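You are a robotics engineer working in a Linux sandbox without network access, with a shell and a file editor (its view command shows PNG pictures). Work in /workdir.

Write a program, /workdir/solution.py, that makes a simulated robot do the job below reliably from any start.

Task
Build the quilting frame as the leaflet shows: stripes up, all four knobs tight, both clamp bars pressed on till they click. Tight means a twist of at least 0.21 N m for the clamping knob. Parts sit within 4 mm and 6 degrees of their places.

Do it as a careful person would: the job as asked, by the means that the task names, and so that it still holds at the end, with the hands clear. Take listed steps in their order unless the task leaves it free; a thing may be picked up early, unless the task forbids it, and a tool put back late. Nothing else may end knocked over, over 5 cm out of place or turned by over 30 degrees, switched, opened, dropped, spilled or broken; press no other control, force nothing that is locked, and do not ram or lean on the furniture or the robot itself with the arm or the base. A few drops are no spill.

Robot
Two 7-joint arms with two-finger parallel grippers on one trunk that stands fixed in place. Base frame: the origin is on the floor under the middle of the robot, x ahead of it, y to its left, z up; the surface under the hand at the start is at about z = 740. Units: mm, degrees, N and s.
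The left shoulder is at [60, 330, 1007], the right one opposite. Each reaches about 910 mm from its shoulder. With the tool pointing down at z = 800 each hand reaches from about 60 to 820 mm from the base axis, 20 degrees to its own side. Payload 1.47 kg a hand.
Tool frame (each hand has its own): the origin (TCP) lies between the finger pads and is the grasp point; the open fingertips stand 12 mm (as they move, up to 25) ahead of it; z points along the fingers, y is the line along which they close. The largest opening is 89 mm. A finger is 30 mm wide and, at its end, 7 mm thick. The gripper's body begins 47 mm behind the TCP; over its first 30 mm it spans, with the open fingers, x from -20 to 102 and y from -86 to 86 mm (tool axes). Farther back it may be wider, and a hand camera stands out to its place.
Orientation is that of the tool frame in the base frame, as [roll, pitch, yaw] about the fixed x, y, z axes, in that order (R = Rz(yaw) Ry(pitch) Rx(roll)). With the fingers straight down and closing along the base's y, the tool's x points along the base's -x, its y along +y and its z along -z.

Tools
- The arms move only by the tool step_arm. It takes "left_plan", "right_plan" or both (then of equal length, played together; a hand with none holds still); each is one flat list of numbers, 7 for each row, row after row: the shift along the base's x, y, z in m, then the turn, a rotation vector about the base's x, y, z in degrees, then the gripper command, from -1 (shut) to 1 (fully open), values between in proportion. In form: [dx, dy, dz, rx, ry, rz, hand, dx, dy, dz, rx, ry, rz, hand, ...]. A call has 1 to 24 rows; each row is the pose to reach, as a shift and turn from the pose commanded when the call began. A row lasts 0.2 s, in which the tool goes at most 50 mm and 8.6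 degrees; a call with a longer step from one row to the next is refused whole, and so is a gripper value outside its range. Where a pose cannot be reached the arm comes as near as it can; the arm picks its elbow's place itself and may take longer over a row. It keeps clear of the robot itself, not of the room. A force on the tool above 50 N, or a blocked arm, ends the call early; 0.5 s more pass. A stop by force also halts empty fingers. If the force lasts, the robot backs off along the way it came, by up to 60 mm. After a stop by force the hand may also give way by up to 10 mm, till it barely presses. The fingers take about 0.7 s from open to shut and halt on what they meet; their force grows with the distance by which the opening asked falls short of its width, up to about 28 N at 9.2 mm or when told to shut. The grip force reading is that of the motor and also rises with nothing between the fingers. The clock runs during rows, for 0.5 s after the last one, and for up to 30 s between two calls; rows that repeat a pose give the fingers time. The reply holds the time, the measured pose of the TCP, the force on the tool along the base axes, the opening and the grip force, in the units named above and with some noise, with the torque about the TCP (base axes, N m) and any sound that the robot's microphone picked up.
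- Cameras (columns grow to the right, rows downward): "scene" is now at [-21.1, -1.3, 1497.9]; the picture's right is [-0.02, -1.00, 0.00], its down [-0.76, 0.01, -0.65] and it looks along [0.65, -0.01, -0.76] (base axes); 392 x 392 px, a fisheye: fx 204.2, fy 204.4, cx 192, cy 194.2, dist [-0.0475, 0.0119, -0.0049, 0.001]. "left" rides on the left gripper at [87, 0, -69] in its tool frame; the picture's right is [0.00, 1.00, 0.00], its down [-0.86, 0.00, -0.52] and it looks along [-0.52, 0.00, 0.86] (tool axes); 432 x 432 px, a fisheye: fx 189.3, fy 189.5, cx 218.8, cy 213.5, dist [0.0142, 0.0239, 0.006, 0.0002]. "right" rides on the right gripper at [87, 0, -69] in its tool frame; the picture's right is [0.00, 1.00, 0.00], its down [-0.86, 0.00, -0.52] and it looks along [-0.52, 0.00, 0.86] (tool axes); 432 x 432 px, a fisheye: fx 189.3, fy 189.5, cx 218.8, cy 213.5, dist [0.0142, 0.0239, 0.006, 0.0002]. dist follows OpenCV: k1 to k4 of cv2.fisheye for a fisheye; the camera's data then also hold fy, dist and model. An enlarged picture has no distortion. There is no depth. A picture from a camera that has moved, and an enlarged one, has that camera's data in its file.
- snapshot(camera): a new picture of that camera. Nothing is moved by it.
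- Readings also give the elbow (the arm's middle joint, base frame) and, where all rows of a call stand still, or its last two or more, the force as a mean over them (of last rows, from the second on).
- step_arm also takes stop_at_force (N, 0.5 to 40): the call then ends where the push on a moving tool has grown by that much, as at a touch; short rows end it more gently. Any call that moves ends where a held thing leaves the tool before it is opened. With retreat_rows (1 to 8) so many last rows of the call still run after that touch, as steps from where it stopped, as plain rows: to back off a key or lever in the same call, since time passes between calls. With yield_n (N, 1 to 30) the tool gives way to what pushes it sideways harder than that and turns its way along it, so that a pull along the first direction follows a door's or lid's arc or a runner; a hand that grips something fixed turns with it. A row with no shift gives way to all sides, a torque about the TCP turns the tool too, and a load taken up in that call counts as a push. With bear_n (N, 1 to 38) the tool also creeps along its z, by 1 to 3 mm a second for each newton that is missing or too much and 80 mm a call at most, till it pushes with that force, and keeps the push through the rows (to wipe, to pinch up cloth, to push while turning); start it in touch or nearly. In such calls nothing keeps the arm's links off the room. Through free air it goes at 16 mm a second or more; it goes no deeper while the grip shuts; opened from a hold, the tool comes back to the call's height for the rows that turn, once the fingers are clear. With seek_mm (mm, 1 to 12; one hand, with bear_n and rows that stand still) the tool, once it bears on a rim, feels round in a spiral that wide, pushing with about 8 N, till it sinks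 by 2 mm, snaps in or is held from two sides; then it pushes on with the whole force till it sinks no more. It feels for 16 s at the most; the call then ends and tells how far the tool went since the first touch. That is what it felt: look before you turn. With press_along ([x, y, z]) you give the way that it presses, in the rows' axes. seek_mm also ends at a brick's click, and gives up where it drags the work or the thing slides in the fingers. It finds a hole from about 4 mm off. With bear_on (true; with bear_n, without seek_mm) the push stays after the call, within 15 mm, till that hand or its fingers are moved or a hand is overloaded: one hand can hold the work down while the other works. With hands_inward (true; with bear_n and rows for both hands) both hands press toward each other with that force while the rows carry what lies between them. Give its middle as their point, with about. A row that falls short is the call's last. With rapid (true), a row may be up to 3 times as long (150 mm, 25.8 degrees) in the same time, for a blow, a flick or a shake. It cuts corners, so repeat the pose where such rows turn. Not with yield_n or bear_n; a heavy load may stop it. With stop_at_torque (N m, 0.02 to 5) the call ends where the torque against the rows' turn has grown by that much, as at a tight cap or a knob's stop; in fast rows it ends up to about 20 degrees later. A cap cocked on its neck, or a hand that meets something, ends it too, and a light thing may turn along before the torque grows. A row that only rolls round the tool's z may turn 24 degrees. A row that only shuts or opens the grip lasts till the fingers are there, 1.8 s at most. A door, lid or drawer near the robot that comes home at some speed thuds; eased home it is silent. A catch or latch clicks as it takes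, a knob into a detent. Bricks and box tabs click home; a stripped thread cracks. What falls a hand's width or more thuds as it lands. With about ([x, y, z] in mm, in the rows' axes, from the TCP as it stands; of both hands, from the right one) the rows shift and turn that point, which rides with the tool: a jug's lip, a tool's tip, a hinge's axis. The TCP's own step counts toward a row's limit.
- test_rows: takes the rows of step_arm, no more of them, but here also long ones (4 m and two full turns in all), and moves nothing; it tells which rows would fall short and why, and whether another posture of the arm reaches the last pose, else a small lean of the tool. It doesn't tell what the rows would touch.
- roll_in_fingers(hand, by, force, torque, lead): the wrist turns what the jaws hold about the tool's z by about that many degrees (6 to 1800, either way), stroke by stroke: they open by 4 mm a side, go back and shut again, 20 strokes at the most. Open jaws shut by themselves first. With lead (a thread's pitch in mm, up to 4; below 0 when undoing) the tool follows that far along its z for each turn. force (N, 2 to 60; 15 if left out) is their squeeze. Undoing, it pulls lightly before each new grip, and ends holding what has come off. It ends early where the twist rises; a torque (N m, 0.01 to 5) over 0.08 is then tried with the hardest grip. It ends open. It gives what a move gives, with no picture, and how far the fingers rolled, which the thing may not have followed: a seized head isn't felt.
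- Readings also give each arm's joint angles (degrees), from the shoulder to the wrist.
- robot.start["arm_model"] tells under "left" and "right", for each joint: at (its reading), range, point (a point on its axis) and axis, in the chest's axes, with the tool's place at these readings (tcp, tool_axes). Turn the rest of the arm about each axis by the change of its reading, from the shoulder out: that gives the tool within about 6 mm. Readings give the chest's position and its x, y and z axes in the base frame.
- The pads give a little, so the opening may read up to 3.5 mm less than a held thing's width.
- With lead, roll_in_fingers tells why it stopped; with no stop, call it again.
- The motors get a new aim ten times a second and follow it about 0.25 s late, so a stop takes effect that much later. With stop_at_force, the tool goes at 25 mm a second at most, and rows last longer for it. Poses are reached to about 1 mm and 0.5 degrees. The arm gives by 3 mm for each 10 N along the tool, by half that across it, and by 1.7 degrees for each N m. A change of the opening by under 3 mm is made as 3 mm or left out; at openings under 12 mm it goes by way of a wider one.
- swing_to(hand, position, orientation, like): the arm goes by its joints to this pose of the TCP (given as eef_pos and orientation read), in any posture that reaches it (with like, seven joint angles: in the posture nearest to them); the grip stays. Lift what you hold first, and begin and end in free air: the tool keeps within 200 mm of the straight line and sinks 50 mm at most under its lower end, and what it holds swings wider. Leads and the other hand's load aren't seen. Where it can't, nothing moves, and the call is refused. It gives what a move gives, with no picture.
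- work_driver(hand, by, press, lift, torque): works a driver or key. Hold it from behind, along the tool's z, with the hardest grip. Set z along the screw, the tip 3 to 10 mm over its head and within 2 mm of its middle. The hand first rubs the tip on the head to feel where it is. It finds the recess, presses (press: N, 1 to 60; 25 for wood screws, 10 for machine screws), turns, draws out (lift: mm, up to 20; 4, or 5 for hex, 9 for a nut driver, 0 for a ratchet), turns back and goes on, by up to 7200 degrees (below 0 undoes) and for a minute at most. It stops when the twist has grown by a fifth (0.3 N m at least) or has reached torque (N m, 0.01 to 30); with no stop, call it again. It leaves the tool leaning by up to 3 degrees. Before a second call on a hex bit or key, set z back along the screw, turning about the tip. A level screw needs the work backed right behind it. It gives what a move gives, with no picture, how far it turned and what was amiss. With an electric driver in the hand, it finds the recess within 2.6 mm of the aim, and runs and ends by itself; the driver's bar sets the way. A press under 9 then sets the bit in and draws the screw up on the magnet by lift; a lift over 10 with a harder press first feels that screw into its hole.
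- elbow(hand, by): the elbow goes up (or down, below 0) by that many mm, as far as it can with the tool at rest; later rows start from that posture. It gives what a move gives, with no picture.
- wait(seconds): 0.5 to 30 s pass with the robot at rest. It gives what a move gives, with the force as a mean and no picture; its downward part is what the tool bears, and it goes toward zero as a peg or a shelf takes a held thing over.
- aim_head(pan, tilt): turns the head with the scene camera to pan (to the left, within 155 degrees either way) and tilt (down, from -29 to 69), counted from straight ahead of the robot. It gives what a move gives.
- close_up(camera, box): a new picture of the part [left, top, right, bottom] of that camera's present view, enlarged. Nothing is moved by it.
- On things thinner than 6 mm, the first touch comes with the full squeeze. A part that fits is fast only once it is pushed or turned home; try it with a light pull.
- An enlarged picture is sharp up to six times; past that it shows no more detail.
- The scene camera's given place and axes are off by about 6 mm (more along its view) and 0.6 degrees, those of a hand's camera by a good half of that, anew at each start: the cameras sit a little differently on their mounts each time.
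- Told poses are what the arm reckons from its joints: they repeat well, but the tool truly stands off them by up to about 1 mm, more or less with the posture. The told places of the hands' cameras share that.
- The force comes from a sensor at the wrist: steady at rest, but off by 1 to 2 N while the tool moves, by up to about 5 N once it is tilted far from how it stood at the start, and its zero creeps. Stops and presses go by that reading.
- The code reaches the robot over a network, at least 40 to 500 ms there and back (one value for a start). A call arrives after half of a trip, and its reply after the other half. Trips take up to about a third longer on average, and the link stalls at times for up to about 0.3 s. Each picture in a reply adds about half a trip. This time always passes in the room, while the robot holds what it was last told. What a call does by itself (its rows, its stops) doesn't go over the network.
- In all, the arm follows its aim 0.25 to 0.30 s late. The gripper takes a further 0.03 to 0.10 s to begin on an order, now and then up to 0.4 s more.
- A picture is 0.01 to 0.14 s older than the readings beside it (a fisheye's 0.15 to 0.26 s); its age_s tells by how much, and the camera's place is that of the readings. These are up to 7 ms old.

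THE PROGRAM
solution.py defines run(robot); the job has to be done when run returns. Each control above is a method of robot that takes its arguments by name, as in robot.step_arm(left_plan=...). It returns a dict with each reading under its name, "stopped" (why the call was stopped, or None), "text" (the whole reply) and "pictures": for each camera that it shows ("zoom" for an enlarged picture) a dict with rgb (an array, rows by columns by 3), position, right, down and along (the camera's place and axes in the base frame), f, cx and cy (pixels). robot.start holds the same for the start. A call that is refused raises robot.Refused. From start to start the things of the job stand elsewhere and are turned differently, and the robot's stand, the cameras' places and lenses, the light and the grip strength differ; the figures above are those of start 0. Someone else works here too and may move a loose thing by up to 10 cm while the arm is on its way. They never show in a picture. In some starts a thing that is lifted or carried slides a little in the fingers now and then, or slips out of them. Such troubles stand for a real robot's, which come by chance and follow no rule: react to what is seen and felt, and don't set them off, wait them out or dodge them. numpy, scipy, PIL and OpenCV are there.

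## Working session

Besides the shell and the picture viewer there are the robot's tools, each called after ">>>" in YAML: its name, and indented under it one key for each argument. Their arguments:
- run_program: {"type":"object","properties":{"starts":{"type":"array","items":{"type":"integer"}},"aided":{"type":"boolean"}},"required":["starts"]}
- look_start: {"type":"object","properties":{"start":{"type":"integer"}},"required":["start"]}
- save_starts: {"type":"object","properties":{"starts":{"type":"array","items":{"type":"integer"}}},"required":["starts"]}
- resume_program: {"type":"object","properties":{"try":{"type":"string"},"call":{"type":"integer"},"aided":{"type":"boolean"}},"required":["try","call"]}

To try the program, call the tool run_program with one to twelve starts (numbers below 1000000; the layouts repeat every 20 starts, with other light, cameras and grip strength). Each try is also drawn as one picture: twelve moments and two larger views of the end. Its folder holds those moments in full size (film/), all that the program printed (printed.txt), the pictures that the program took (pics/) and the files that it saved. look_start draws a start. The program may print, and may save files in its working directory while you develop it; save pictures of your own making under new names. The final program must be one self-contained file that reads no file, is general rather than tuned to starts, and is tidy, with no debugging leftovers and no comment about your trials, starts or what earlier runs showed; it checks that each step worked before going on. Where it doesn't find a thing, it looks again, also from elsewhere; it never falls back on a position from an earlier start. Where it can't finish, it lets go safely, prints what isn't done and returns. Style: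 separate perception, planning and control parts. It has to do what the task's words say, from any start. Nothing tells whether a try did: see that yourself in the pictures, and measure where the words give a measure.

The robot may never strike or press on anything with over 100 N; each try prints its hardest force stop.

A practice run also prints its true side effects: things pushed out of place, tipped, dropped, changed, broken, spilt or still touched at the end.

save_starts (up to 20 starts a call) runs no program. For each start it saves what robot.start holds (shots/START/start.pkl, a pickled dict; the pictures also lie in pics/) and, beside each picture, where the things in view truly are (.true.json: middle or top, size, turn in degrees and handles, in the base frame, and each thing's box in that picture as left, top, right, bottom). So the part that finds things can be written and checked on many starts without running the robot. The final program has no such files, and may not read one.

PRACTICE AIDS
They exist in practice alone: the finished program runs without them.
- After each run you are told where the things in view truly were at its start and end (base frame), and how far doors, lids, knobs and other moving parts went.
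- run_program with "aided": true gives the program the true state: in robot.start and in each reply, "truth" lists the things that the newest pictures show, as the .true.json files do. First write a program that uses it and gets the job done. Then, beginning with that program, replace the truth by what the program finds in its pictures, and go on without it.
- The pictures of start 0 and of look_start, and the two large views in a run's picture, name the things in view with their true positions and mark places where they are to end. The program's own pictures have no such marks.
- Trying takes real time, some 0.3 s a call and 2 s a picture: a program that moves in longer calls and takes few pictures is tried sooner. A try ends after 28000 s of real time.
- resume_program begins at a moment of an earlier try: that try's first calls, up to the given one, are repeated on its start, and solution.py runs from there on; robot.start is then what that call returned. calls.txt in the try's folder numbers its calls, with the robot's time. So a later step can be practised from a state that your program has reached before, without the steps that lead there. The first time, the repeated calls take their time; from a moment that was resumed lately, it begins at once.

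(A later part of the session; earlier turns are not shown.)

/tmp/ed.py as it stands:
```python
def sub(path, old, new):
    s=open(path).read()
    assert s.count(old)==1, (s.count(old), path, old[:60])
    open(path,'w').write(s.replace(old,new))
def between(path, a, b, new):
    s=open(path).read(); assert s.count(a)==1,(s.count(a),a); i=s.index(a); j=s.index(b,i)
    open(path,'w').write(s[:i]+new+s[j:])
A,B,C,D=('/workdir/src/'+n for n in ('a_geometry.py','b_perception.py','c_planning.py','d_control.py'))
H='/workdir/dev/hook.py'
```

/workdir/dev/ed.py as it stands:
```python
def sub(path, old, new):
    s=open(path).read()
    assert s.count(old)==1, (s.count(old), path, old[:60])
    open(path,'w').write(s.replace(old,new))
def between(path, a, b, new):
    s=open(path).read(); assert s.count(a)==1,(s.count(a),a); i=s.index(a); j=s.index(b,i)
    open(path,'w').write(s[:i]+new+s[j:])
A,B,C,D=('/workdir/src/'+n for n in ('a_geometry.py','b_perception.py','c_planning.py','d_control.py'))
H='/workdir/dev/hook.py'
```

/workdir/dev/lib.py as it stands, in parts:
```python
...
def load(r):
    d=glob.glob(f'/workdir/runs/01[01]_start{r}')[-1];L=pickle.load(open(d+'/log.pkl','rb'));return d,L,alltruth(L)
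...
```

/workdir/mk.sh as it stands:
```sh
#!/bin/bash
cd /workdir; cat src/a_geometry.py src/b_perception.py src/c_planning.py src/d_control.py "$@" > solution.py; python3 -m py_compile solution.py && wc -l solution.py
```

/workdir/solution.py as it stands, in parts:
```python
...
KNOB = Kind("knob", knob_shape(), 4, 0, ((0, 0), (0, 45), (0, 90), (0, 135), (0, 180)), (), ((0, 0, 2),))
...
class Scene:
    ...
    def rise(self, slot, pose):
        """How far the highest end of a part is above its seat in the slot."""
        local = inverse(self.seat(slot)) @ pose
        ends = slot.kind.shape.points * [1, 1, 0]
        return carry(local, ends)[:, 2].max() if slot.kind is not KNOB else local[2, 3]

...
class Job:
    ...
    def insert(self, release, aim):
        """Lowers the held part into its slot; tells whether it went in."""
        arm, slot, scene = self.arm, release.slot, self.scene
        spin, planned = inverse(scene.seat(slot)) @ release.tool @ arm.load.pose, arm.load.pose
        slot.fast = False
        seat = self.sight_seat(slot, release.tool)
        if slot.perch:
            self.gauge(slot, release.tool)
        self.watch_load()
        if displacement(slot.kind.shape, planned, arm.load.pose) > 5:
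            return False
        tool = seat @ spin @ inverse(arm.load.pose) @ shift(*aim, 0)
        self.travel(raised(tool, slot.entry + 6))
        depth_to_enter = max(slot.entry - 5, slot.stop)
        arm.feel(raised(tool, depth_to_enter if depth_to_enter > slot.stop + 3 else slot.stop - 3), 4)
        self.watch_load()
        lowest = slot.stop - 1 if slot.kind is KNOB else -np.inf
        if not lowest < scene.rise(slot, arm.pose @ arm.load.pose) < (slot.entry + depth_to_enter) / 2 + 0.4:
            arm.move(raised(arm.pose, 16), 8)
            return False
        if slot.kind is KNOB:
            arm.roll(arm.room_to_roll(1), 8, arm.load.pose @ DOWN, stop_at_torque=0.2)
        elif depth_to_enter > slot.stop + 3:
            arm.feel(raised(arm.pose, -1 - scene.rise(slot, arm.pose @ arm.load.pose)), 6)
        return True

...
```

```bash
cd /workdir/dev; python3 - <<'E'
from ed import *
sub(D, '''        lowest = slot.stop - 1 if slot.kind is KNOB else -np.inf
        if not lowest < scene.rise(slot, arm.pose @ arm.load.pose) < (slot.entry + depth_to_enter) / 2 + 0.4:
''', '''        rise = scene.rise(slot, arm.pose @ arm.load.pose)
        if abs(rise - slot.stop) > 0.8 if slot.kind is KNOB else rise > (slot.entry + depth_to_enter) / 2 + 0.4:
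''')
E
cd /workdir; ./mk.sh; awk 'length>120' solution.py | head; cd dev; OMP_NUM_THREADS=1 OPENBLAS_NUM_THREADS=1 timeout 560 python3 mock.py 0 4 2>&1 | tail -20
```

```text
2071 solution.py
0 True base [ 515. -123.] elbow room 320 swings 22 17s: ~ knl48 v10 knl90 v0 clr180 v90T clr90 v0T 
1 True base [494.  21.] elbow room 206 swings 22 12s:  
2 True base [ 453. -117.] elbow room 275 swings 24 22s: ~ knr90 v60 knl48 v0 knr90 v50 knr48 v10 
3 True base [ 424. -130.] elbow room 199 swings 24 15s: ~ ~ ~ ~ v0 ~ ~ 
```

```bash
cd /workdir; cat src/a_geometry.py
```

```text
"""Builds the quilting frame: four legs, two short rails, two long rails, four knobs, two clamp bars.

Lengths are in mm and angles in degrees. A pose is a 4 x 4 matrix, in the robot's base frame unless
its name says otherwise. The file has four parts: models, perception, planning and control.
"""
import itertools
from collections import Counter
from dataclasses import dataclass
from functools import lru_cache, partial

import cv2
import numpy as np
from scipy.optimize import least_squares
from scipy.spatial import KDTree
from scipy.spatial.transform import Rotation

# ======================================================================================
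# Models: geometry, the parts, the hand
# ======================================================================================

X, Y, Z = np.eye(3)
inverse = np.linalg.inv


def length(v):
    return np.linalg.norm(v, axis=-1)


def unit(v):
    return np.asarray(v, float) / np.maximum(length(v), 1e-12)[..., None]


def wrap(angle):
    return (angle + 180.0) % 360.0 - 180.0


def angle_between(a, b):
    return float(np.degrees(np.arccos(np.clip(unit(a) @ unit(b), -1, 1))))


def heading(v):
    return float(np.degrees(np.arctan2(v[1], v[0])))


def motion(step):
    """The pose (or poses) for a shift and a rotation vector, six numbers each."""
    step = np.asarray(step, float)
    result = np.zeros(step.shape[:-1] + (4, 4))
    result[..., :3, :3] = Rotation.from_rotvec(step[..., 3:], degrees=True).as_matrix()
    result[..., :3, 3] = step[..., :3]
    result[..., 3, 3] = 1
    return result


def step_of(pose):
    """The shift and the rotation vector of a pose."""
    return np.r_[pose[:3, 3], Rotation.from_matrix(pose[:3, :3]).as_rotvec(degrees=True)]


def shift(x, y, z):
    return motion([x, y, z, 0, 0, 0])


def turn(axis, angle):
    return motion(np.r_[0, 0, 0, unit(axis) * angle])


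def placed(pose, position):
    """The same orientation at another position."""
    result = np.array(pose)
    result[..., :3, 3] = position
    return result


def pose_from(position, axes):
    """The pose with these x, y and z axes, made exactly square."""
    pose = shift(*position)
    pose[:3, :3] = Rotation.from_matrix(np.transpose(axes)).as_matrix()
    return pose


def turn_onto(a, b):
    """The smallest rotation that brings direction a onto direction b."""
    axis = np.cross(a, b)
    if length(axis) < 1e-9:
        axis = np.cross(a, X if abs(unit(a)[0]) < 0.9 else Y)
    return turn(axis, angle_between(a, b))


def carry(pose, points):
    return np.asarray(points, float) @ pose[:3, :3].T + pose[:3, 3]


def tilt(pose):
    return angle_between(pose[:3, 2], Z)


PAINTS = WOOD, BROWN, MAROON, PURPLE, TEAL, STRIPES, GREY, DARK = range(8)


@dataclass
class Shape:
    """A union of convex solids, with samples along its edges and on its faces."""
    edges: np.ndarray   # point, tangent, the normals of the two faces that meet there, and the way to
    #                     the middle of the edge's rounding
    skin: np.ndarray    # point and normal
    paint: np.ndarray   # the paint at each skin sample
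    solids: list        # each as planes: outward normal and offset

    def __add__(self, other):
        return Shape(np.concatenate([self.edges, other.edges]), np.concatenate([self.skin, other.skin]),
                     np.concatenate([self.paint, other.paint]), self.solids + other.solids)

    def at(self, pose):
        edges, skin = self.edges @ pose[:3, :3].T, self.skin @ pose[:3, :3].T
        edges[:, 0] += pose[:3, 3]
        skin[:, 0] += pose[:3, 3]
        back = inverse(pose)
        return Shape(edges, skin, self.paint, [planes @ back for planes in self.solids])

    @property
    def points(self):
        return np.concatenate([self.edges[:, 0], self.skin[:, 0]])


NOTHING = Shape(np.zeros((0, 5, 3)), np.zeros((0, 2, 3)), np.zeros(0, int), [])


def union(shapes):
    return sum(shapes, NOTHING)


def along(a, b, spacing):
    """Evenly spread points between a and b."""
    count = max(1, int(round(length(b - a) / spacing)))
    return a + (b - a) * ((np.arange(count) + 0.5) / count)[:, None]


def samples(points, *vectors):
    return np.stack(np.broadcast_arrays(points, *vectors), 1)


def prism(outline, low, high, paint, spacing=4.0, rounding=0.0):
    """A convex counter-clockwise outline drawn out along z; its short edges are sampled more densely."""
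    corners = np.c_[outline, np.zeros(len(outline))]
    sides = np.roll(corners, -1, 0) - corners
    normals = unit(np.cross(sides, Z))
    edges, skin = [], []
    for corner, side, normal, before in zip(corners, sides, normals, np.roll(normals, 1, 0)):
        rim = along(corner, corner + side, np.sqrt(length(side) + 2))
        post = along(corner + low * Z, corner + high * Z, np.sqrt(high - low + 2))
        edges += [samples(rim + low * Z, unit(side), normal, -Z, rounding * (Z - normal)),
                  samples(rim + high * Z, unit(side), normal, Z, -rounding * (Z + normal)),
                  samples(post, Z, normal, before, -rounding * (normal + before) * (normal @ before < 0.5))]
        wall = along(corner, corner + side, 2 * spacing)[:, None] + along(low * Z, high * Z, 2 * spacing)
        skin.append(samples(wall.reshape(-1, 3), normal))
    planes = np.r_[np.c_[normals, -(normals * corners).sum(1)], [[0, 0, 1, -high], [0, 0, -1, low]]]
    near, size = corners.min(0), np.ptp(corners, axis=0)
    cap = (near + along(0 * X, size * X, 1.5 * spacing)[:, None] + along(0 * Y, size * Y, 1.5 * spacing)).reshape(-1, 3)
    cap = cap[depth(planes[:-2], cap) < -1]
    skin = np.concatenate(skin + [samples(cap + low * Z, -Z), samples(cap + high * Z, Z)])
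    return Shape(np.concatenate(edges), skin, np.full(len(skin), paint), [planes])


def depth(planes, points):
    """How far each point is outside a convex solid; negative inside."""
    return (points @ planes[:, :3].T + planes[:, 3]).max(-1)


def rectangle(dx, dy, x=0.0, y=0.0):
    return np.array([[-dx, -dy], [dx, -dy], [dx, dy], [-dx, dy]]) / 2 + [x, y]


def circle(diameter, x=0.0, y=0.0, count=16):
    angles = np.arange(count) * 2 * np.pi / count
    return np.c_[np.cos(angles), np.sin(angles)] * diameter / 2 / np.cos(np.pi / count) + [x, y]


def marked(shape, outline, height, paint, spacing=3.5):
    """The shape with a hole's mouth or a patch of paint on its face at that height."""
    patch = prism(outline, height, height, paint, spacing)
    normal = np.sign(height) * Z
    rim = patch.edges[(patch.edges[:, 3, 2] > 0.5)]
    rim[:, 2:4] = normal
    inside = patch.skin[patch.skin[:, 1] @ normal > 0.5]
    keep = depth(patch.solids[0], shape.skin[:, 0]) > 1
    return Shape(np.concatenate([shape.edges, rim]), np.concatenate([shape.skin[keep], inside]),
                 np.r_[shape.paint[keep], [paint] * len(inside)], shape.solids)


def rail_shape(size, hole):
    shape = prism(rectangle(size, 26), -6, 6, WOOD, 4, 0.3)
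    for x, height in itertools.product((-hole, hole), (-6, 6)):
        shape = marked(shape, circle(9.1, x), height, DARK)
    return shape


def long_rail_shape():
    shape = marked(rail_shape(280, 115), rectangle(170, 25.9), 6, STRIPES, 6)
    return marked(marked(shape, circle(8.6, -50), 6, DARK), circle(8.6, 50), 6, DARK)


def base_shape():
    shape = prism(rectangle(190, 280), -11, 11, BROWN, 10, 0.5)
    for x, y in itertools.product((-72, 72), (-115, 115)):
        shape = marked(shape, rectangle(20.8, 20.8, x, y), 11, DARK, 2.5)
    return shape


def knob_shape():
    head = prism(circle(29.6, count=28), -3.3, 8.5, PURPLE, 3, 0.9)
    boss = prism(circle(19.5, count=24), -8.5, -3.3, PURPLE, 4, 0.9)
    return marked(marked(head + boss, circle(8.5), 8.15, DARK), circle(8.5), -8.15, DARK)


BAR_BODY = prism(rectangle(164.5, 20), -6, 6, TEAL, 3.5, 1.5)
BAR_PEGS = union(prism(circle(4.5, x, count=10), -14, -6, GREY, 3, 0.5) for x in (-50, 50))


def leg_shape():
    return prism(rectangle(20, 20), -54, 21, WOOD, 4, 0.9) + prism(circle(7.9), 21, 55, GREY, 4, 0.6)


def rest_shape():
    ribs = [prism(rectangle(10, 40, x), 3, 14, WOOD, 5) for x in (-72, 72)]
    return prism(rectangle(160, 40), 0, 3, WOOD, 5) + union(ribs)


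def leaflet_shape():
    return prism(rectangle(297, 420, 148.5), -1, 1, GREY, 10).at(turn(Y, -63))


@dataclass(eq=False)
class Kind:
    """What is known of one kind of thing. Its z axis points up when it is in its place."""
    name: str
    shape: Shape
    count: int
    symmetry: int                           # it looks the same after so many degrees about its z
    lays: tuple = ((0, 0),)                 # roll and pitch of the ways in which it may lie
    grip_axes: tuple = ()                   # the axes along which the fingers can close on it
    holds: tuple = ((0, 0, 0),)             # points to grip it at, best first
    two_sided: bool = False                 # it is the same upside down


def points_along(*distances):
    return ((0, 0, 0),) + tuple((sign * x, 0, 0) for x in distances for sign in (1, -1))


MAT = Kind("mat", prism(rectangle(310, 820), -8, 0, MAROON, 25), 1, 180)
LEAFLET = Kind("leaflet", leaflet_shape(), 1, 360)
REST = Kind("bar rest", rest_shape(), 2, 180)
BASE = Kind("base", base_shape(), 1, 180)
LEG = Kind("leg", leg_shape(), 4, 90, ((0, 0), (0, 90)), (0, 1), ((0, 0, -8), (0, 0, 4)))
SHORT_RAIL = Kind("short rail", rail_shape(190, 72), 2, 180, ((0, 0), (90, 0)), (1, 2),
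                  points_along(20, 40, 60, 80), two_sided=True)
LONG_RAIL = Kind("long rail", long_rail_shape(), 2, 180, ((0, 0), (90, 0), (180, 0)), (1, 2),
                 points_along(25, 50, 75, 100, 120))
KNOB = Kind("knob", knob_shape(), 4, 0, ((0, 0), (0, 45), (0, 90), (0, 135), (0, 180)), (), ((0, 0, 2),))
BAR = Kind("clamp bar", BAR_BODY + BAR_PEGS, 2, 180, ((0, 0), (45, 0), (90, 0), (135, 0), (180, 0)), (1, 2),
           points_along(20, 70))
PARTS = LEG, SHORT_RAIL, LONG_RAIL, KNOB, BAR

TABLE_TOP = 740.0
MAT_TOP = TABLE_TOP + 8
CAMERA = np.array([87.0, 0.0, -69.0])       # the hand camera's place in the tool frame
WIDE_OPEN = 89.0
JOINT_MARGINS = 6, 6, 50, 6, 40, 6, 6       # how far planned moves keep from the ends of the joints


def fingertip(opening):
    """How far the fingertips stand ahead of the tool point."""
    return float(np.interp(opening, [30, 50, 73, 89], [25, 22.7, 18, 12]))


@lru_cache(maxsize=None)
def hand_shape(opening):
    """Fingers, palm, camera and wrist in the tool frame; the first six solids are the fingers."""
    gap, tip = opening / 2, fingertip(opening)
    knuckle = float(np.interp(opening, [0, 30, 55, 89], [55, 65, 75, 86]))
    outlines = [(rectangle(7, 12, gap + 3.5, tip - 6), 15), (rectangle(11.5, 28, gap + 5.75, tip - 26), 15),
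                ([[gap + 2, -60], [knuckle, -80], [knuckle, -47], [gap + 18, tip - 36], [gap + 2, tip - 38]], 16)]
    sideways = turn([1, 1, 1], 120)
    finger = union(prism(np.array(outline, float), -half, half, DARK, 2.5).at(sideways) for outline, half in outlines)
    body = [(rectangle(40, 104), -80, -47), (rectangle(74, 104), -155, -62), (rectangle(30, 70, -45), -125, -78),
            (rectangle(32, 34, 87), -105, -60), (rectangle(70, 44, 62), -140, -85), (circle(110, count=8), -300, -150)]
    return finger + finger.at(turn(Z, 180)) + union(prism(*solid, DARK, 6.5) for solid in body)


class Linkage:
    """An arm's joints, from the robot's own model of them."""

    def __init__(self, model, chest):
        self.zero = np.array(model["at"])
        self.limits = np.array(model["range"]) + np.outer(JOINT_MARGINS, [1, -1])
        self.points, self.axes = carry(chest, model["point"]), np.array(model["axis"]) @ chest[:3, :3].T
        self.tool = chest @ pose_from(model["tcp"], model["tool_axes"])

    def chain(self, angles):
        """The tool pose at these joint angles, and a point on each joint's axis with its direction."""
        def turned(poses, vectors):
            return (poses[:, :3, :3] @ vectors[..., None])[..., 0]

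        turns = motion(np.c_[0 * self.axes, self.axes * (angles - self.zero)[:, None]])
        turns = placed(turns, self.points - turned(turns, self.points))
        links = np.array(list(itertools.accumulate(turns, np.matmul)))
        return links[-1] @ self.tool, turned(links, self.points) + links[:, :3, 3], turned(links, self.axes)

    def track(self, angles, path, leeway):
        """The joint angles after a path, on which they change as little as they can, as the robot's do.

        None if a pose is out of reach, a joint comes to its end, or a leeway of the arm is used up.
        """
        tool, points, axes = self.chain(angles)
        least = np.minimum(leeway(tool, points[3]) - 2, 0)
        low, high = np.minimum(self.limits[:, 0], angles - 1), np.maximum(self.limits[:, 1], angles + 1)
        for goal in path:
            for _ in range(15):
                miss = np.r_[np.degrees((goal - tool)[:3, 3] / 1000), step_of(goal @ inverse(tool))[3:]]
                if length(miss) < 0.15:
                    break
                slopes = np.r_[np.cross(axes, tool[:3, 3] - points).T / 1000, axes.T]
                change = slopes.T @ np.linalg.solve(slopes @ slopes.T + 2e-5 * np.eye(6), miss)
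                angles = angles + change / max(abs(change).max() / 6, 1)
                tool, points, axes = self.chain(angles)
            if length(miss) > 0.3 or any(leeway(tool, points[3]) < least) or any((angles < low) | (angles > high)):
                return None
        return angles


@dataclass(eq=False)
class Thing:
    kind: Kind
    pose: np.ndarray
    score: float = 0.0

    @property
    def shape(self):
        return self.kind.shape.at(self.pose)

    @property
    def position(self):
        return self.pose[:3, 3]
```

```bash
cd /workdir; cat src/b_perception.py
```

```text
# ======================================================================================
# Perception: fitting the models to pictures
# ======================================================================================

RANDOM = np.random.default_rng(0)
DIRECTIONS = 8                      # edge directions told apart
LEVELS = 5                          # sizes of the evidence maps, each half of the one before
UNKNOWN = 0.3                       # evidence where the picture shows nothing of the table
MAT_COLOUR = np.array([0, 0.36, 0.26], np.float32)
NUDGES = motion(np.r_[np.zeros((1, 6)), 0.01 * np.eye(6)])
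ON_FLAT = np.array([1, 1, 0.02, 0, 0, 1])       # the freedom of a thing that lies flat


def ramp(value, low, high):
    return np.clip((value - low) / (high - low), 0, 1)


def smoothed(rgb):
    return cv2.GaussianBlur(rgb.astype(np.float32), (0, 0), 0.7) + 12


def opposed(rgb):
    """Brightness, warmth (red against blue) and magenta (red and blue against green) of each pixel."""
    red, green, blue = rgb.transpose(2, 0, 1)
    return np.dstack([(red + green + blue) / 3, red - blue, (red + blue) / 2 - green])


def colour_cast(rgb):
    """The camera's colour cast, judged by the mat; None where too little of it is in view."""
    colours = opposed(np.log(smoothed(rgb))).reshape(-1, 3)
    mat = colours[(colours[:, 2] > 0.17) & (colours[:, 1] > 0.1)]
    return (np.median(mat, 0) - MAT_COLOUR) * np.float32([0, 1, 1]) if len(mat) > 0.03 * len(colours) else None


def paint_maps(colours, hole_pixels):
    """How much each pixel looks like each paint."""
    bright, warm, magenta = colours.transpose(2, 0, 1)
    violet = magenta - 0.7 * warm
    size = int(hole_pixels) | 1
    dent = cv2.morphologyEx(bright, cv2.MORPH_BLACKHAT, np.ones((size, size), np.uint8))
    timber = ramp(warm, 0.08, 0.2) * ramp(magenta, 0.13, 0.06)
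    neutral = ramp(abs(magenta), 0.13, 0.07)
    return [timber * ramp(magenta, 0.06, -0.02), timber * ramp(magenta, -0.08, -0.03),
            ramp(magenta, 0.1, 0.18) * ramp(violet, 0.2, 0.1), ramp(magenta, 0.1, 0.2) * ramp(violet, 0.09, 0.2),
            ramp(-magenta - 0.5 * warm, 0.1, 0.3) * ramp(magenta, -0.05, -0.13), neutral * ramp(warm, 0.1, -0.03),
            neutral * ramp(warm, 0.25, 0.12) * ramp(warm, -0.45, -0.3), ramp(dent, 0.12, 0.4)]


def edge_maps(image):
    """How strong an edge runs through each pixel in each direction."""
    dx, dy = (cv2.Sobel(image, cv2.CV_32F, *order, scale=1 / 8) for order in ((1, 0), (0, 1)))
    xx, yy, xy = (dx * dx).sum(2), (dy * dy).sum(2), (dx * dy).sum(2)
    strength = np.sqrt(xx + yy)
    crest = ramp(strength / (cv2.dilate(strength, np.ones((3, 3))) + 1e-6), 0.5, 0.85)
    strength, across = ramp(strength, 0.012, 0.06) * crest, np.arctan2(2 * xy, xx - yy)
    return [strength * ramp(-np.cos(across - 2 * np.pi * k / DIRECTIONS), 0.55, 0.9) for k in range(DIRECTIONS)]


def blocked(eye, points, solids, margin):
    """Which points lie behind one of the solids, each grown by the margin, as seen from the eye."""
    rays = points - eye
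    result = np.zeros(len(points), bool)
    for planes in solids:
        height, rate = planes[:, :3] @ eye + planes[:, 3] - margin, rays @ planes[:, :3].T
        meet = -height / np.where(abs(rate) < 1e-9, 1e-9, rate)
        result |= np.where(rate <= -1e-9, meet, 0).max(1) < np.where(rate > -1e-9, meet, 1).min(1).clip(max=1)
    return result


def camera_pose(picture):
    return pose_from(picture["position"], [picture[name] for name in ("right", "down", "along")])


def fisheye_pixels(picture, rays):
    """Where rays, given in the camera's axes, fall in a fisheye picture."""
    radius = np.maximum(length(rays[..., :2]), 1e-9)
    angle = np.arctan2(radius, rays[..., 2])
    scale = angle * np.polyval(np.r_[picture["dist"][::-1], 1], np.minimum(angle, 1.5) ** 2) / radius
    return rays[..., :2] * scale[..., None] * [picture["f"], picture["fy"]] + [picture["cx"], picture["cy"]]


class View:
    """A pinhole picture with maps of its edges and paints."""

    def __init__(self, rgb, cast, camera, focal, centre, distance, hand=(), shown=True):
        self.camera, self.eye, self.focal, self.centre = camera, camera[:3, 3], focal, np.array(centre)
        self.hand = list(hand)
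        colours, linear = opposed(np.log(smoothed(rgb))) - cast, opposed(smoothed(rgb))
        self.image = linear * np.float32([1, 1, 2]) / cv2.GaussianBlur(linear[..., 0], (0, 0), 12)[..., None]
        self.size = np.array(colours.shape[1::-1])
        coarse = self.rays(np.stack(np.meshgrid(*(np.arange(2, n, 4) for n in self.size)), -1))
        covered = blocked(self.eye, self.eye + 500 * coarse.reshape(-1, 3), self.hand, 1.0).reshape(coarse.shape[:2])
        self.shown = (cv2.resize(covered.astype(np.uint8), tuple(self.size)) == 0) & shown
        maps = np.dstack(edge_maps(self.image) + paint_maps(colours, 30 * focal / distance))
        maps[~self.shown] = UNKNOWN
        maps[[0, -1]] = maps[:, [0, -1]] = UNKNOWN
        self.maps = [(255 * maps).astype(np.uint8)]
        for _ in range(1, LEVELS):
            self.maps.append(cv2.pyrDown(cv2.dilate(self.maps[-1], np.ones((3, 3)))))

    @classmethod
    def overhead(cls, picture, camera, cast, middle, hand=(), pixels=640, mm=1.4):
        """A fisheye picture redrawn as if it were taken straight down, around a point of the table."""
        eye = camera[:3, 3]
        level, height = placed(turn(X, 180), eye), eye[2] - MAT_TOP
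        centre = pixels / 2 - (middle[:2] - eye[:2]) * [1, -1] / mm
        u, v = np.meshgrid(np.arange(pixels) - centre[0], np.arange(pixels) - centre[1])
        source = fisheye_pixels(picture, np.dstack([u, -v, np.full(u.shape, -height / mm)]) @ camera[:3, :3])
        rgb = cv2.remap(picture["rgb"], source.astype(np.float32), None, cv2.INTER_CUBIC)
        side = len(picture["rgb"])
        shown = length(source - side / 2) < 0.48 * side
        return cls(rgb, cast, level, height / mm, centre, height, hand, shown)

    def rays(self, pixels):
        flat = (pixels - self.centre) / self.focal
        return unit(np.concatenate([flat, np.ones_like(flat[..., :1])], -1)) @ self.camera[:3, :3].T

    def project(self, points):
        local = (points - self.eye) @ self.camera[:3, :3]
        return local[..., :2] * (self.focal / np.maximum(local[..., 2:], 1)) + self.centre

    def scale(self, point):
        """Pixels for each mm at that point."""
        return self.focal / max((point - self.eye) @ self.camera[:3, 2], 30)

    def sees(self, points):
        pixels = self.project(points)
        inside = ((pixels > 3) & (pixels < self.size - 4)).all(-1)
        u, v = np.clip(pixels, 0, self.size - 1).astype(int).T
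        return inside & self.shown[v, u]

    def evidence(self, pixels, channel, level):
        maps = self.maps[level]
        cell = np.clip(pixels / 2 ** level + 0.5, 0, np.array(maps.shape[1::-1]) - 1).astype(np.int32)
        return maps[cell[..., 1], cell[..., 0], channel] / np.float32(255)

    def visible(self, shape, pose, others=()):
        """The shape cut down to the samples that this view shows."""
        def exposed(points):
            world = carry(pose, points)
            hidden = blocked(eye, points, shape.solids, -0.4) | blocked(self.eye, world, others, -0.4)
            return self.sees(world) & ~hidden

        eye = carry(inverse(pose), self.eye)
        edges = shape.edges[outlined(shape.edges, eye)]
        skin = (unit(eye - shape.skin[:, 0]) * shape.skin[:, 1]).sum(1) > 0.15
        skin[skin] = exposed(shape.skin[skin, 0])
        return Shape(rounded(edges[exposed(edges[:, 0])], eye), shape.skin[skin], shape.paint[skin], shape.solids)


def outlined(edges, eye):
    """Which edge samples show as a line from the eye (or eyes): outlines, and creases seen squarely."""
    sight = unit(eye[..., None, :] - edges[:, 0])
    first, second = (sight * edges[:, 2]).sum(-1), (sight * edges[:, 3]).sum(-1)
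    bend = (edges[:, 2] * edges[:, 3]).sum(1)
    return (first * second < 0) | (np.minimum(first, second) > 0.2) & ((bend < 0.5) | (bend > 0.9999))


def rounded(edges, eye):
    """The edge samples moved to where their rounding shows them from the eye."""
    point, tangent, first, second, inward = edges.transpose(1, 0, 2)
    outward, aside = unit(first + second), unit(np.cross(eye - point, tangent))
    aside *= np.sign((aside * outward).sum(1, keepdims=True))
    crease = ((eye - point) * first).sum(1) * ((eye - point) * second).sum(1) > 0
    point = point + inward + length(inward)[:, None] / np.sqrt(2) * np.where(crease[:, None], outward, aside)
    return np.stack([point, tangent, first, second, 0 * inward], 1)


def pixels_at(view, poses, points):
    return view.project(points @ poses[:, :3, :3].transpose(0, 2, 1) + poses[:, None, :3, 3])


def eyes_at(view, poses):
    return ((view.eye - poses[:, None, :3, 3]) @ poses[:, :3, :3])[:, 0]


def paint_score(view, shape, poses, level):
    """For each pose, how well the paints in the picture agree with the shape, from 0 to 1."""
    facing = eyes_at(view, poses) @ shape.skin[:, 1].T > (shape.skin[:, 0] * shape.skin[:, 1]).sum(1)
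    weight = facing / np.bincount(shape.paint, minlength=len(PAINTS))[shape.paint] ** 0.75
    seen = view.evidence(pixels_at(view, poses, shape.skin[:, 0]), DIRECTIONS + shape.paint, level)
    return ((seen * weight).sum(1) + 0.1 * UNKNOWN) / (weight.sum(1) + 0.1)


def edge_score(view, shape, poses, level, weight):
    """For each pose, how much of the shape's edges the picture shows, from 0 to 1."""
    pixels = pixels_at(view, poses, shape.edges[:, 0])
    tangent = pixels_at(view, poses, shape.edges[:, 0] + shape.edges[:, 1]) - pixels
    direction = np.rint(np.arctan2(tangent[..., 1], tangent[..., 0]) * DIRECTIONS / np.pi).astype(int) % DIRECTIONS
    return ((view.evidence(pixels, direction, level) * weight).sum(1) + 3 * UNKNOWN) / (weight.sum(-1) + 3)


def thinned(shape, edges, each_paint):
    """The shape with at most so many edge samples, and so many skin samples of each paint."""
    def some(indices, count):
        return RANDOM.permutation(indices)[:count]

    skin = np.concatenate([some(np.flatnonzero(shape.paint == paint), each_paint) for paint in PAINTS])
    return Shape(some(shape.edges, edges), shape.skin[skin], shape.paint[skin], shape.solids)


def climb(views, shape, pose, spread, others=()):
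    """A random search, from wide to narrow, for the pose near this one that the views support best."""
    reach = spread[:3].max()
    for index in range(int(np.clip(np.log(reach / 0.4) / np.log(1.3), 3, 16))):
        if index % 3 == 0:
            shown = [thinned(view.visible(shape, pose, others), 110, 16) for view in views]
            moves = [(pixels_at(view, pose @ NUDGES, part.edges[:, 0]) / view.scale(pose[:3, 3])).reshape(7, -1)
                     for view, part in zip(views, shown)]
            slopes = np.concatenate([move[1:] - move[0] for move in moves], 1) / 0.01
            stiffness = slopes @ slopes.T / max(slopes.shape[1], 1)
        scatter = inverse(np.diag(1 / np.maximum(spread, 1e-3) ** 2) + stiffness / reach ** 2)
        steps = RANDOM.normal(size=(190, 6)) @ np.linalg.cholesky(scatter).T
        steps[:41] = np.outer(np.linspace(-4, 4, 41), spread * [1, 0, 0, 0, 0, 0])
        poses, total = pose @ motion(steps), 0
        for view, part in zip(views, shown):
            level = int(np.clip(np.log2(reach * view.scale(pose[:3, 3]) / 1.2), 0, LEVELS - 1))
            total += 2 * edge_score(view, part, poses, level, np.ones(len(part.edges)))
            total += paint_score(view, part, poses, max(level - 1, 0))
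        slide = steps[np.argmax(total[:41] - 1e-3 * abs(np.arange(-20, 21)))]
        step = steps[41 + np.argsort(total[41:])[-6:]].mean(0)
        pose, reach = pose @ motion(slide if abs(slide[0]) > 2 * reach else step), reach / 1.3
    return pose


def find_edges(view, edges, pose, window):
    """For each edge sample the picture's edge within the window: pixel, normal, pixels per mm and strength."""
    points, tangents = carry(pose, edges[:, 0]), edges[:, 1] @ pose[:3, :3].T
    pixels = view.project(points)
    tangent = unit(view.project(points + 0.1 * tangents) - pixels)
    normal = tangent[:, ::-1] * [-1, 1]
    aside = unit(np.cross(view.eye - points, tangents))
    scale = 10 * abs(((view.project(points + 0.1 * aside) - pixels) * normal).sum(1))
    window = np.maximum(window * scale, 1.2)[:, None]
    half = int(min(2 * window.max(), 40)) + 2
    offsets = np.arange(-half, half + 1.0)
    grid = (pixels[:, None, None] + offsets[:, None, None] * normal[:, None, None]
            + np.array([-1.5, 0, 1.5])[:, None] * tangent[:, None, None]).reshape(len(edges), -1, 2)
    profile = cv2.remap(view.image, grid.astype(np.float32), None, cv2.INTER_LINEAR, borderMode=cv2.BORDER_REPLICATE)
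    profile = profile.reshape(len(edges), -1, 3, 3).mean(2)
    slope = length(profile[:, 2:] - profile[:, :-2]) / 2
    before, here, after, offsets = slope[:, :-2], slope[:, 1:-1], slope[:, 2:], offsets[2:-2]
    merit = np.sqrt(np.minimum(here, 0.15)) * (here >= after) * (here > before) * np.exp(-0.5 * (offsets / window) ** 2)
    best = np.arange(len(edges)), merit.argmax(1)
    exact = 0.5 * (before[best] - after[best]) / np.minimum(before[best] - 2 * here[best] + after[best], -1e-6)
    found = pixels + (offsets[best[1]] + np.clip(exact, -0.5, 0.5))[:, None] * normal
    return found, normal, scale, ramp(here[best], 0.012, 0.06) * (merit[best] > 0)


def refine(views, shape, pose, spread, others=(), expected=None):
    """The pose that lays the shape's edges on those of the pictures, held near the expected one by the spread."""
    expected = pose if expected is None else expected
    for window in (2.0, 1.4, 1.0, 0.7, 0.5):
        shown = [(view, view.visible(shape, pose, others).edges) for view in views]
        matches = [(view, edges[:, 0], find_edges(view, edges, pose, window)) for view, edges in shown if len(edges)]
        for _ in range(3):
            matrix = np.diag(1 / np.maximum(spread, 1e-3) ** 2)
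            pull = -matrix @ step_of(inverse(expected) @ pose)
            for view, points, (found, normal, scale, strength) in matches:
                misses = ((pixels_at(view, pose @ NUDGES, points) - found) * normal).sum(-1) / scale
                slopes, noise = (misses[1:] - misses[0]) / 0.01, np.hypot(0.6, 1.0 / scale)
                weight = strength / noise ** 2 / (1 + (misses[0] / np.maximum(0.5 * window, 0.5 / scale)) ** 2)
                matrix += slopes * weight @ slopes.T
                pull -= slopes * weight @ misses[0]
            pose = pose @ motion(np.linalg.solve(matrix, pull))
    return pose


def edge_hits(view, edges, pose):
    """For each edge sample, how well the picture shows an edge just there, from 0 to 1."""
    found, _, scale, strength = find_edges(view, edges, pose, 0.5)
    miss = length(found - view.project(carry(pose, edges[:, 0])))
    return np.sqrt(strength) * ramp(miss / np.maximum(0.5 * scale, 0.8), 2, 1)


def support(views, shape, pose, others=()):
    """How well the views bear a pose out, from 0 to 1, and the weight of the evidence for it."""
    hits, paints = [np.zeros(0)], []
    for view in views:
        part = view.visible(shape, pose, others)
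        if len(part.edges):
            hits.append(edge_hits(view, part.edges, pose))
            paints.append(paint_score(view, part, pose[None], 0)[0])
    hits = np.concatenate(hits)
    if len(hits) < 15:
        return 0.0, -np.inf
    paint = np.mean(paints)
    return float(hits.mean() * ramp(paint, 0.1, 0.65)), float((hits - 0.5).sum() + len(hits) * (paint - 0.8) / 2)


def best_fit(views, shape, starts, spread, others=()):
    """The best pose found from any of the starts, and its support."""
    fits = []
    for start in starts:
        pose = refine(views, shape, climb(views, shape, start, spread, others), spread, others)
        fits.append((pose, *support(views, shape, pose, others)))
    return max(fits, key=lambda fit: fit[2])[:2]


def spreads(mm, degrees):
    return np.repeat([mm, degrees], 3).astype(float)


def lying(kind, lay, yaw, floor):
    """The pose of a thing that lies in that way on a floor, over the origin."""
    pose = turn(Z, yaw) @ turn(Y, lay[1]) @ turn(X, lay[0])
    return placed(pose, [0, 0, floor - carry(pose, kind.shape.points)[:, 2].min()])


def sweep(view, kind, lay, floor, spots, others):
    """The best few poses of a thing that lies in one way, out of all headings and spots."""
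    def rough_score(part, poses, weight):
        return edge_score(view, part, poses, level, weight) * paint_score(view, part, poses, level - 1)

    pose, shape = lying(kind, lay, 0, floor), kind.shape
    above = carry(inverse(pose), [0, 0, 1e6])
    edges, skin = (~blocked(above, part[:, 0], shape.solids, -0.4) for part in (shape.edges, shape.skin))
    shape = Shape(shape.edges[edges], shape.skin[skin], shape.paint[skin], shape.solids)
    few, many = thinned(shape, 0, 10), thinned(shape, 160, 24)
    few.edges = RANDOM.permutation(shape.edges[outlined(shape.edges, above)])[:24]
    radius = length(carry(placed(pose, 0), shape.points)[:, :2]).max()
    level = 2 if radius < 200 else 3
    spots = np.c_[spots, np.full(len(spots), pose[2, 3])]
    spots = spots[view.sees(spots)]
    paints = set(shape.paint) - {DARK}
    spots = spots[np.max([view.evidence(view.project(spots), DIRECTIONS + paint, 2) for paint in paints], 0) > 0.5]
    spots = spots[~blocked(view.eye, spots + 8 * Z, others, -3)]
    trials, pace = [], min(np.degrees(2.5 * 2 ** level / radius), 30)
    for yaw in np.arange(0, (360 if any(lay) else kind.symmetry) + 1e-3, pace):
        poses = placed(np.tile(turn(Z, yaw) @ pose, (len(spots), 1, 1)), spots)
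        trials.append(poses[np.argsort(rough_score(few, poses, np.ones(len(few.edges))))[-80:]])
    poses = np.concatenate(trials)
    scores = np.concatenate([rough_score(many, chunk, outlined(many.edges, eyes_at(view, chunk)))
                             for chunk in np.array_split(poses, 6)])
    best = []
    for index in np.argsort(-scores)[:600]:
        if all(length(poses[index, :3, 3] - other[:3, 3]) > 14 for other, _ in best):
            best.append((poses[index], scores[index]))
    return best


def search(views, kind, spots, floors, lays, known):
    """Things of one kind that wide views show at these spots, apart from known things; the likeliest first."""
    others, shape, found = solids_of(known), kind.shape, []
    spread = spreads(5, 10) * ([1, 1, 0.3, 0.4, 0.4, 1] if kind in PARTS else ON_FLAT)
    for view in views:
        starts = [start for lay in lays for floor in floors for start in sweep(view, kind, lay, floor, spots, others)]
        for start, _ in sorted(starts, key=lambda start: -start[1])[:2 * kind.count + 2 * len(lays)]:
            pose, score = best_fit([view], shape, [start], spread, others)
            if carry(pose, shape.points)[:, 2].min() > TABLE_TOP - 7:
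                found.append(Thing(kind, pose, score * trust(view, shape, pose, others)))
    found = distinct(found, known)[:2 * kind.count + 2]
    for thing in found:
        weights = np.array([trust(view, shape, thing.pose, others) ** 4 for view in views])
        scores = [best_fit([view], shape, [thing.pose], spread * 0.6, others)[1] if weight > 0.05 else 0
                  for view, weight in zip(views, weights)]
        thing.score = (thing.score + weights @ scores) / (1 + weights.sum())
    return distinct(found, known)


def trust(view, shape, pose, others):
    """How good a look a view gives at a thing: whole and from above is best."""
    points = carry(pose, shape.edges[outlined(shape.edges, carry(inverse(pose), view.eye)), 0])
    shown = np.mean(view.sees(points) & ~blocked(view.eye, points, others, -1))
    return ramp(shown, 0.1, 0.9) * ramp(angle_between(view.eye - pose[:3, 3], Z), 100, 35)


def distinct(things, known):
    kept = []
    for thing in sorted(things, key=lambda thing: -thing.score):
        if not any(overlap(thing, other) for other in kept + list(known)):
            kept.append(thing)
    return kept


def solids_of(things):
    return [planes for thing in things for planes in thing.shape.solids]


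def overlap(first, second):
    """Whether two things would take up much the same room."""
    points = first.shape.points
    inside = np.min([depth(planes, points) for planes in second.shape.solids], 0)
    return np.mean(inside < 5) > 0.3 if first.kind is second.kind else np.mean(inside < -3) > 0.08


def find_mat(views):
    """The mat, from the rectangle around the maroon that overhead views show."""
    points = []
    for view in views:
        maroon = cv2.erode(view.maps[0][..., DIRECTIONS + MAROON], np.ones((7, 7))) > 200
        rays = view.rays(np.argwhere(maroon)[::5, ::-1])
        steep = rays[:, 2] < -0.55
        points.append((view.eye + rays[steep] * ((MAT_TOP - view.eye[2]) / rays[steep, 2:]))[:, :2])
    points = np.concatenate(points).astype(np.float32)
    if len(points) < 1000:
        return None
    middle, size, angle = cv2.minAreaRect(points)
    yaw = wrap(2 * (angle + 90 * (size[0] > size[1]))) / 2
    return Thing(MAT, shift(*middle, MAT_TOP) @ turn(Z, yaw), 1.0)


def find_leaflet(views, mat, known):
    """The leaflet, which stands somewhere behind the mat."""
    starts = [mat.pose @ shift(x, y, TABLE_TOP - MAT_TOP) for x in (190, 230) for y in range(-160, 161, 80)]
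    return Thing(LEAFLET, *best_fit(views, LEAFLET.shape, starts, np.array([20, 35, 0, 0, 0, 5]), solids_of(known)))


def attitudes(kind):
    """Turns of a part after which it may look much the same from afar."""
    if kind is KNOB:
        return [turn(Z, yaw) @ turn(X, roll) for roll, count in ((0, 1), (55, 5), (110, 6), (180, 1))
                for yaw in np.arange(count) * 360 / count]
    if kind is LEG:
        return [turn(Z, yaw) for yaw in (0, 30, 60)]
    return [turn(X, roll) for roll in {BAR: range(0, 360, 45), LONG_RAIL: (0, 180)}.get(kind, (0,))]


def peg_evidence(views, pose, others):
    """How much speaks for a clamp bar's pegs being where this pose puts them; zero where they are hidden."""
    total = 0.0
    for view in views:
        pegs = view.visible(Shape(BAR_PEGS.edges, BAR_PEGS.skin, BAR_PEGS.paint, BAR.shape.solids), pose, others)
        if len(pegs.edges):
            total += (edge_hits(view, pegs.edges, pose) + paint_score(view, pegs, pose[None], 0) - 0.4).sum()
    return total


def pin_down(views, thing, mm, others=()):
    """The thing's pose from close views, when it is known to within about so many mm."""
    shape, starts = thing.kind.shape, [thing.pose @ attitude for attitude in attitudes(thing.kind)]
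    pose, _ = best_fit(views, shape, starts * (1 + (len(starts) < 3)), spreads(mm, 15), others)
    if thing.kind is BAR:
        pose = max(pose, pose @ turn(X, 180), key=lambda pose: peg_evidence(views, pose, others))
    return Thing(thing.kind, *best_fit(views, shape, [pose, pose], spreads(2.5, 6), others))


def calibrate(views, base):
    """The correction to a hand camera's told pose that makes its views of the base agree, and the base."""
    corners = np.array([[x, y, 11] for x in (-72, 72) for y in (-115, 115)], float)
    seen = []
    for view in views:
        pose, score = best_fit([view], BASE.shape, [base.pose] * 4, np.array([8, 8, 8, 0.5, 0.5, 1.5]))
        if score > 0.72:
            seen.append((view.camera, carry(inverse(view.camera) @ pose, corners)))

    def base_pose(values):
        return base.pose @ motion([values[6], values[7], 0, 0, 0, values[8]])

    def misses(values):
        wanted = carry(base_pose(values), corners)
        errors = [carry(camera @ motion(values[:6]), points) - wanted for camera, points in seen]
        return np.r_[np.ravel(errors) / 0.5, values[:6] / spreads(4, 0.4)]

    if len(seen) < 3:
        return None
    fit = least_squares(misses, np.zeros(9), loss="soft_l1")
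    return (motion(fit.x[:6]), base_pose(fit.x)) if abs(fit.fun).mean() < 1.5 else None


def tiles(pixels, pad, side, widest):
    """One or two square boxes of a picture that cover these pixels."""
    longer = pixels[:, np.ptp(pixels, axis=0).argmax()]
    first = longer <= (longer.min() + longer.max()) / 2
    for group in [pixels[first], pixels[~first]] if np.ptp(longer) > widest else [pixels]:
        half = np.clip(np.ptp(group, axis=0).max() / 2 + pad, 36, 130)
        middle = np.clip((group.min(0) + group.max(0)) / 2, half, side - 1 - half)
        yield [int(value) for value in (*(middle - half), *(middle + half))]


def levelled(pose):
    return placed(turn_onto(pose[:3, 2], Z) @ pose, pose[:3, 3])


def displacement(shape, first, second):
    """How far the farthest point of a shape moves from one pose to another."""
    return length(carry(first, shape.points) - carry(second, shape.points)).max()


def fit_resting(views, thing, others):
    """The exact pose of a loose part; one that is nearly level on the mat or the table is taken to be so."""
    shape = thing.kind.shape
    pose = refine(views, shape, thing.pose, spreads(1.5, 2), others)
    if thing.kind.two_sided and pose[2, 2] < 0:
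        pose = pose @ turn(X, 180)
    level = levelled(pose)
    bottom = carry(level, shape.points)[:, 2].min()
    for floor in (MAT_TOP, TABLE_TOP):
        if displacement(shape, pose, level) < 2.5 and abs(bottom - floor) < 3.5:
            return refine(views, shape, shift(0, 0, floor - bottom) @ level, np.array([2, 2, 0.2, 0.1, 0.1, 3]), others)
    return pose


def fit_held(views, tool, load, others):
    """The pose in the tool frame of a part in the fingers, which may have slid or turned, and its support."""
    pads = shift(0, 0, 18)
    shape, start = load.kind.shape.at(inverse(pads) @ load.pose), tool @ pads
    pose = refine(views, shape, start, np.array([1.5, 1.0, 0.3, 1.0, 2.0, 1.0]), others)
    score, evidence = support(views, shape, pose, others)
    is_long = load.kind.symmetry == 180
    rolls = (0, 0) + (0, -25, 25, -50, 50) * (load.kind is BAR) + (-65, 65, -90, 90) * (is_long and score < 0.5)
    slides = (6, 12, 18) * (load.kind is LEG and score < 0.88)
    starts = [start @ turn(X, roll) for roll in rolls] + [start @ shift(0, 0, mm) for mm in slides]
    other, other_score = best_fit(views, shape, starts, np.array([12 if is_long else 3, 1, 3, 8, 8, 2]), others)
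    if support(views, shape, other, others)[1] > evidence + 8:
        pose, score = other, other_score
    return inverse(tool) @ pose @ inverse(pads) @ load.pose, score


def fit_frame(views, shape, pose, mm, others):
    """The pose of something that stands level at a known height, and its support."""
    found, score = best_fit(views, shape, [pose] * 2, spreads(mm, mm / 3) * ON_FLAT, others)
    return placed(levelled(found), [*found[:2, 3], pose[2, 3]]), score
```

```bash
cd /workdir/dev; python3 - <<'E'
from ed import *
sub(D, '''        if abs(rise - slot.stop) > 0.8 if slot.kind is KNOB else rise > (slot.entry + depth_to_enter) / 2 + 0.4:
''', '''        on_the_rim = rise > (slot.entry + depth_to_enter) / 2 + 0.4
        off_the_stud = slot.kind is KNOB and abs(rise - slot.stop) > 0.8
        if on_the_rim or off_the_stud:
''')
E
cd /workdir; ./mk.sh; awk 'length>120' solution.py | head; grep -n -i "debug\|hook\|truth\|pickle\|open(" solution.py; cp solution.py solution_027.py.bak; cd dev; OMP_NUM_THREADS=1 OPENBLAS_NUM_THREADS=1 timeout 560 python3 mock.py 4 6 2>&1 | tail -20
```

```text
2073 solution.py
4 True base [566. -72.] elbow room 244 swings 24 19s: knl90 v30 knl48 cll180 v90T cll90 v0T clr90 v0T 
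5 True base [543.  -9.] elbow room 237 swings 22 19s: knr90 v20 knr90 v0 cll39 v0T 
```

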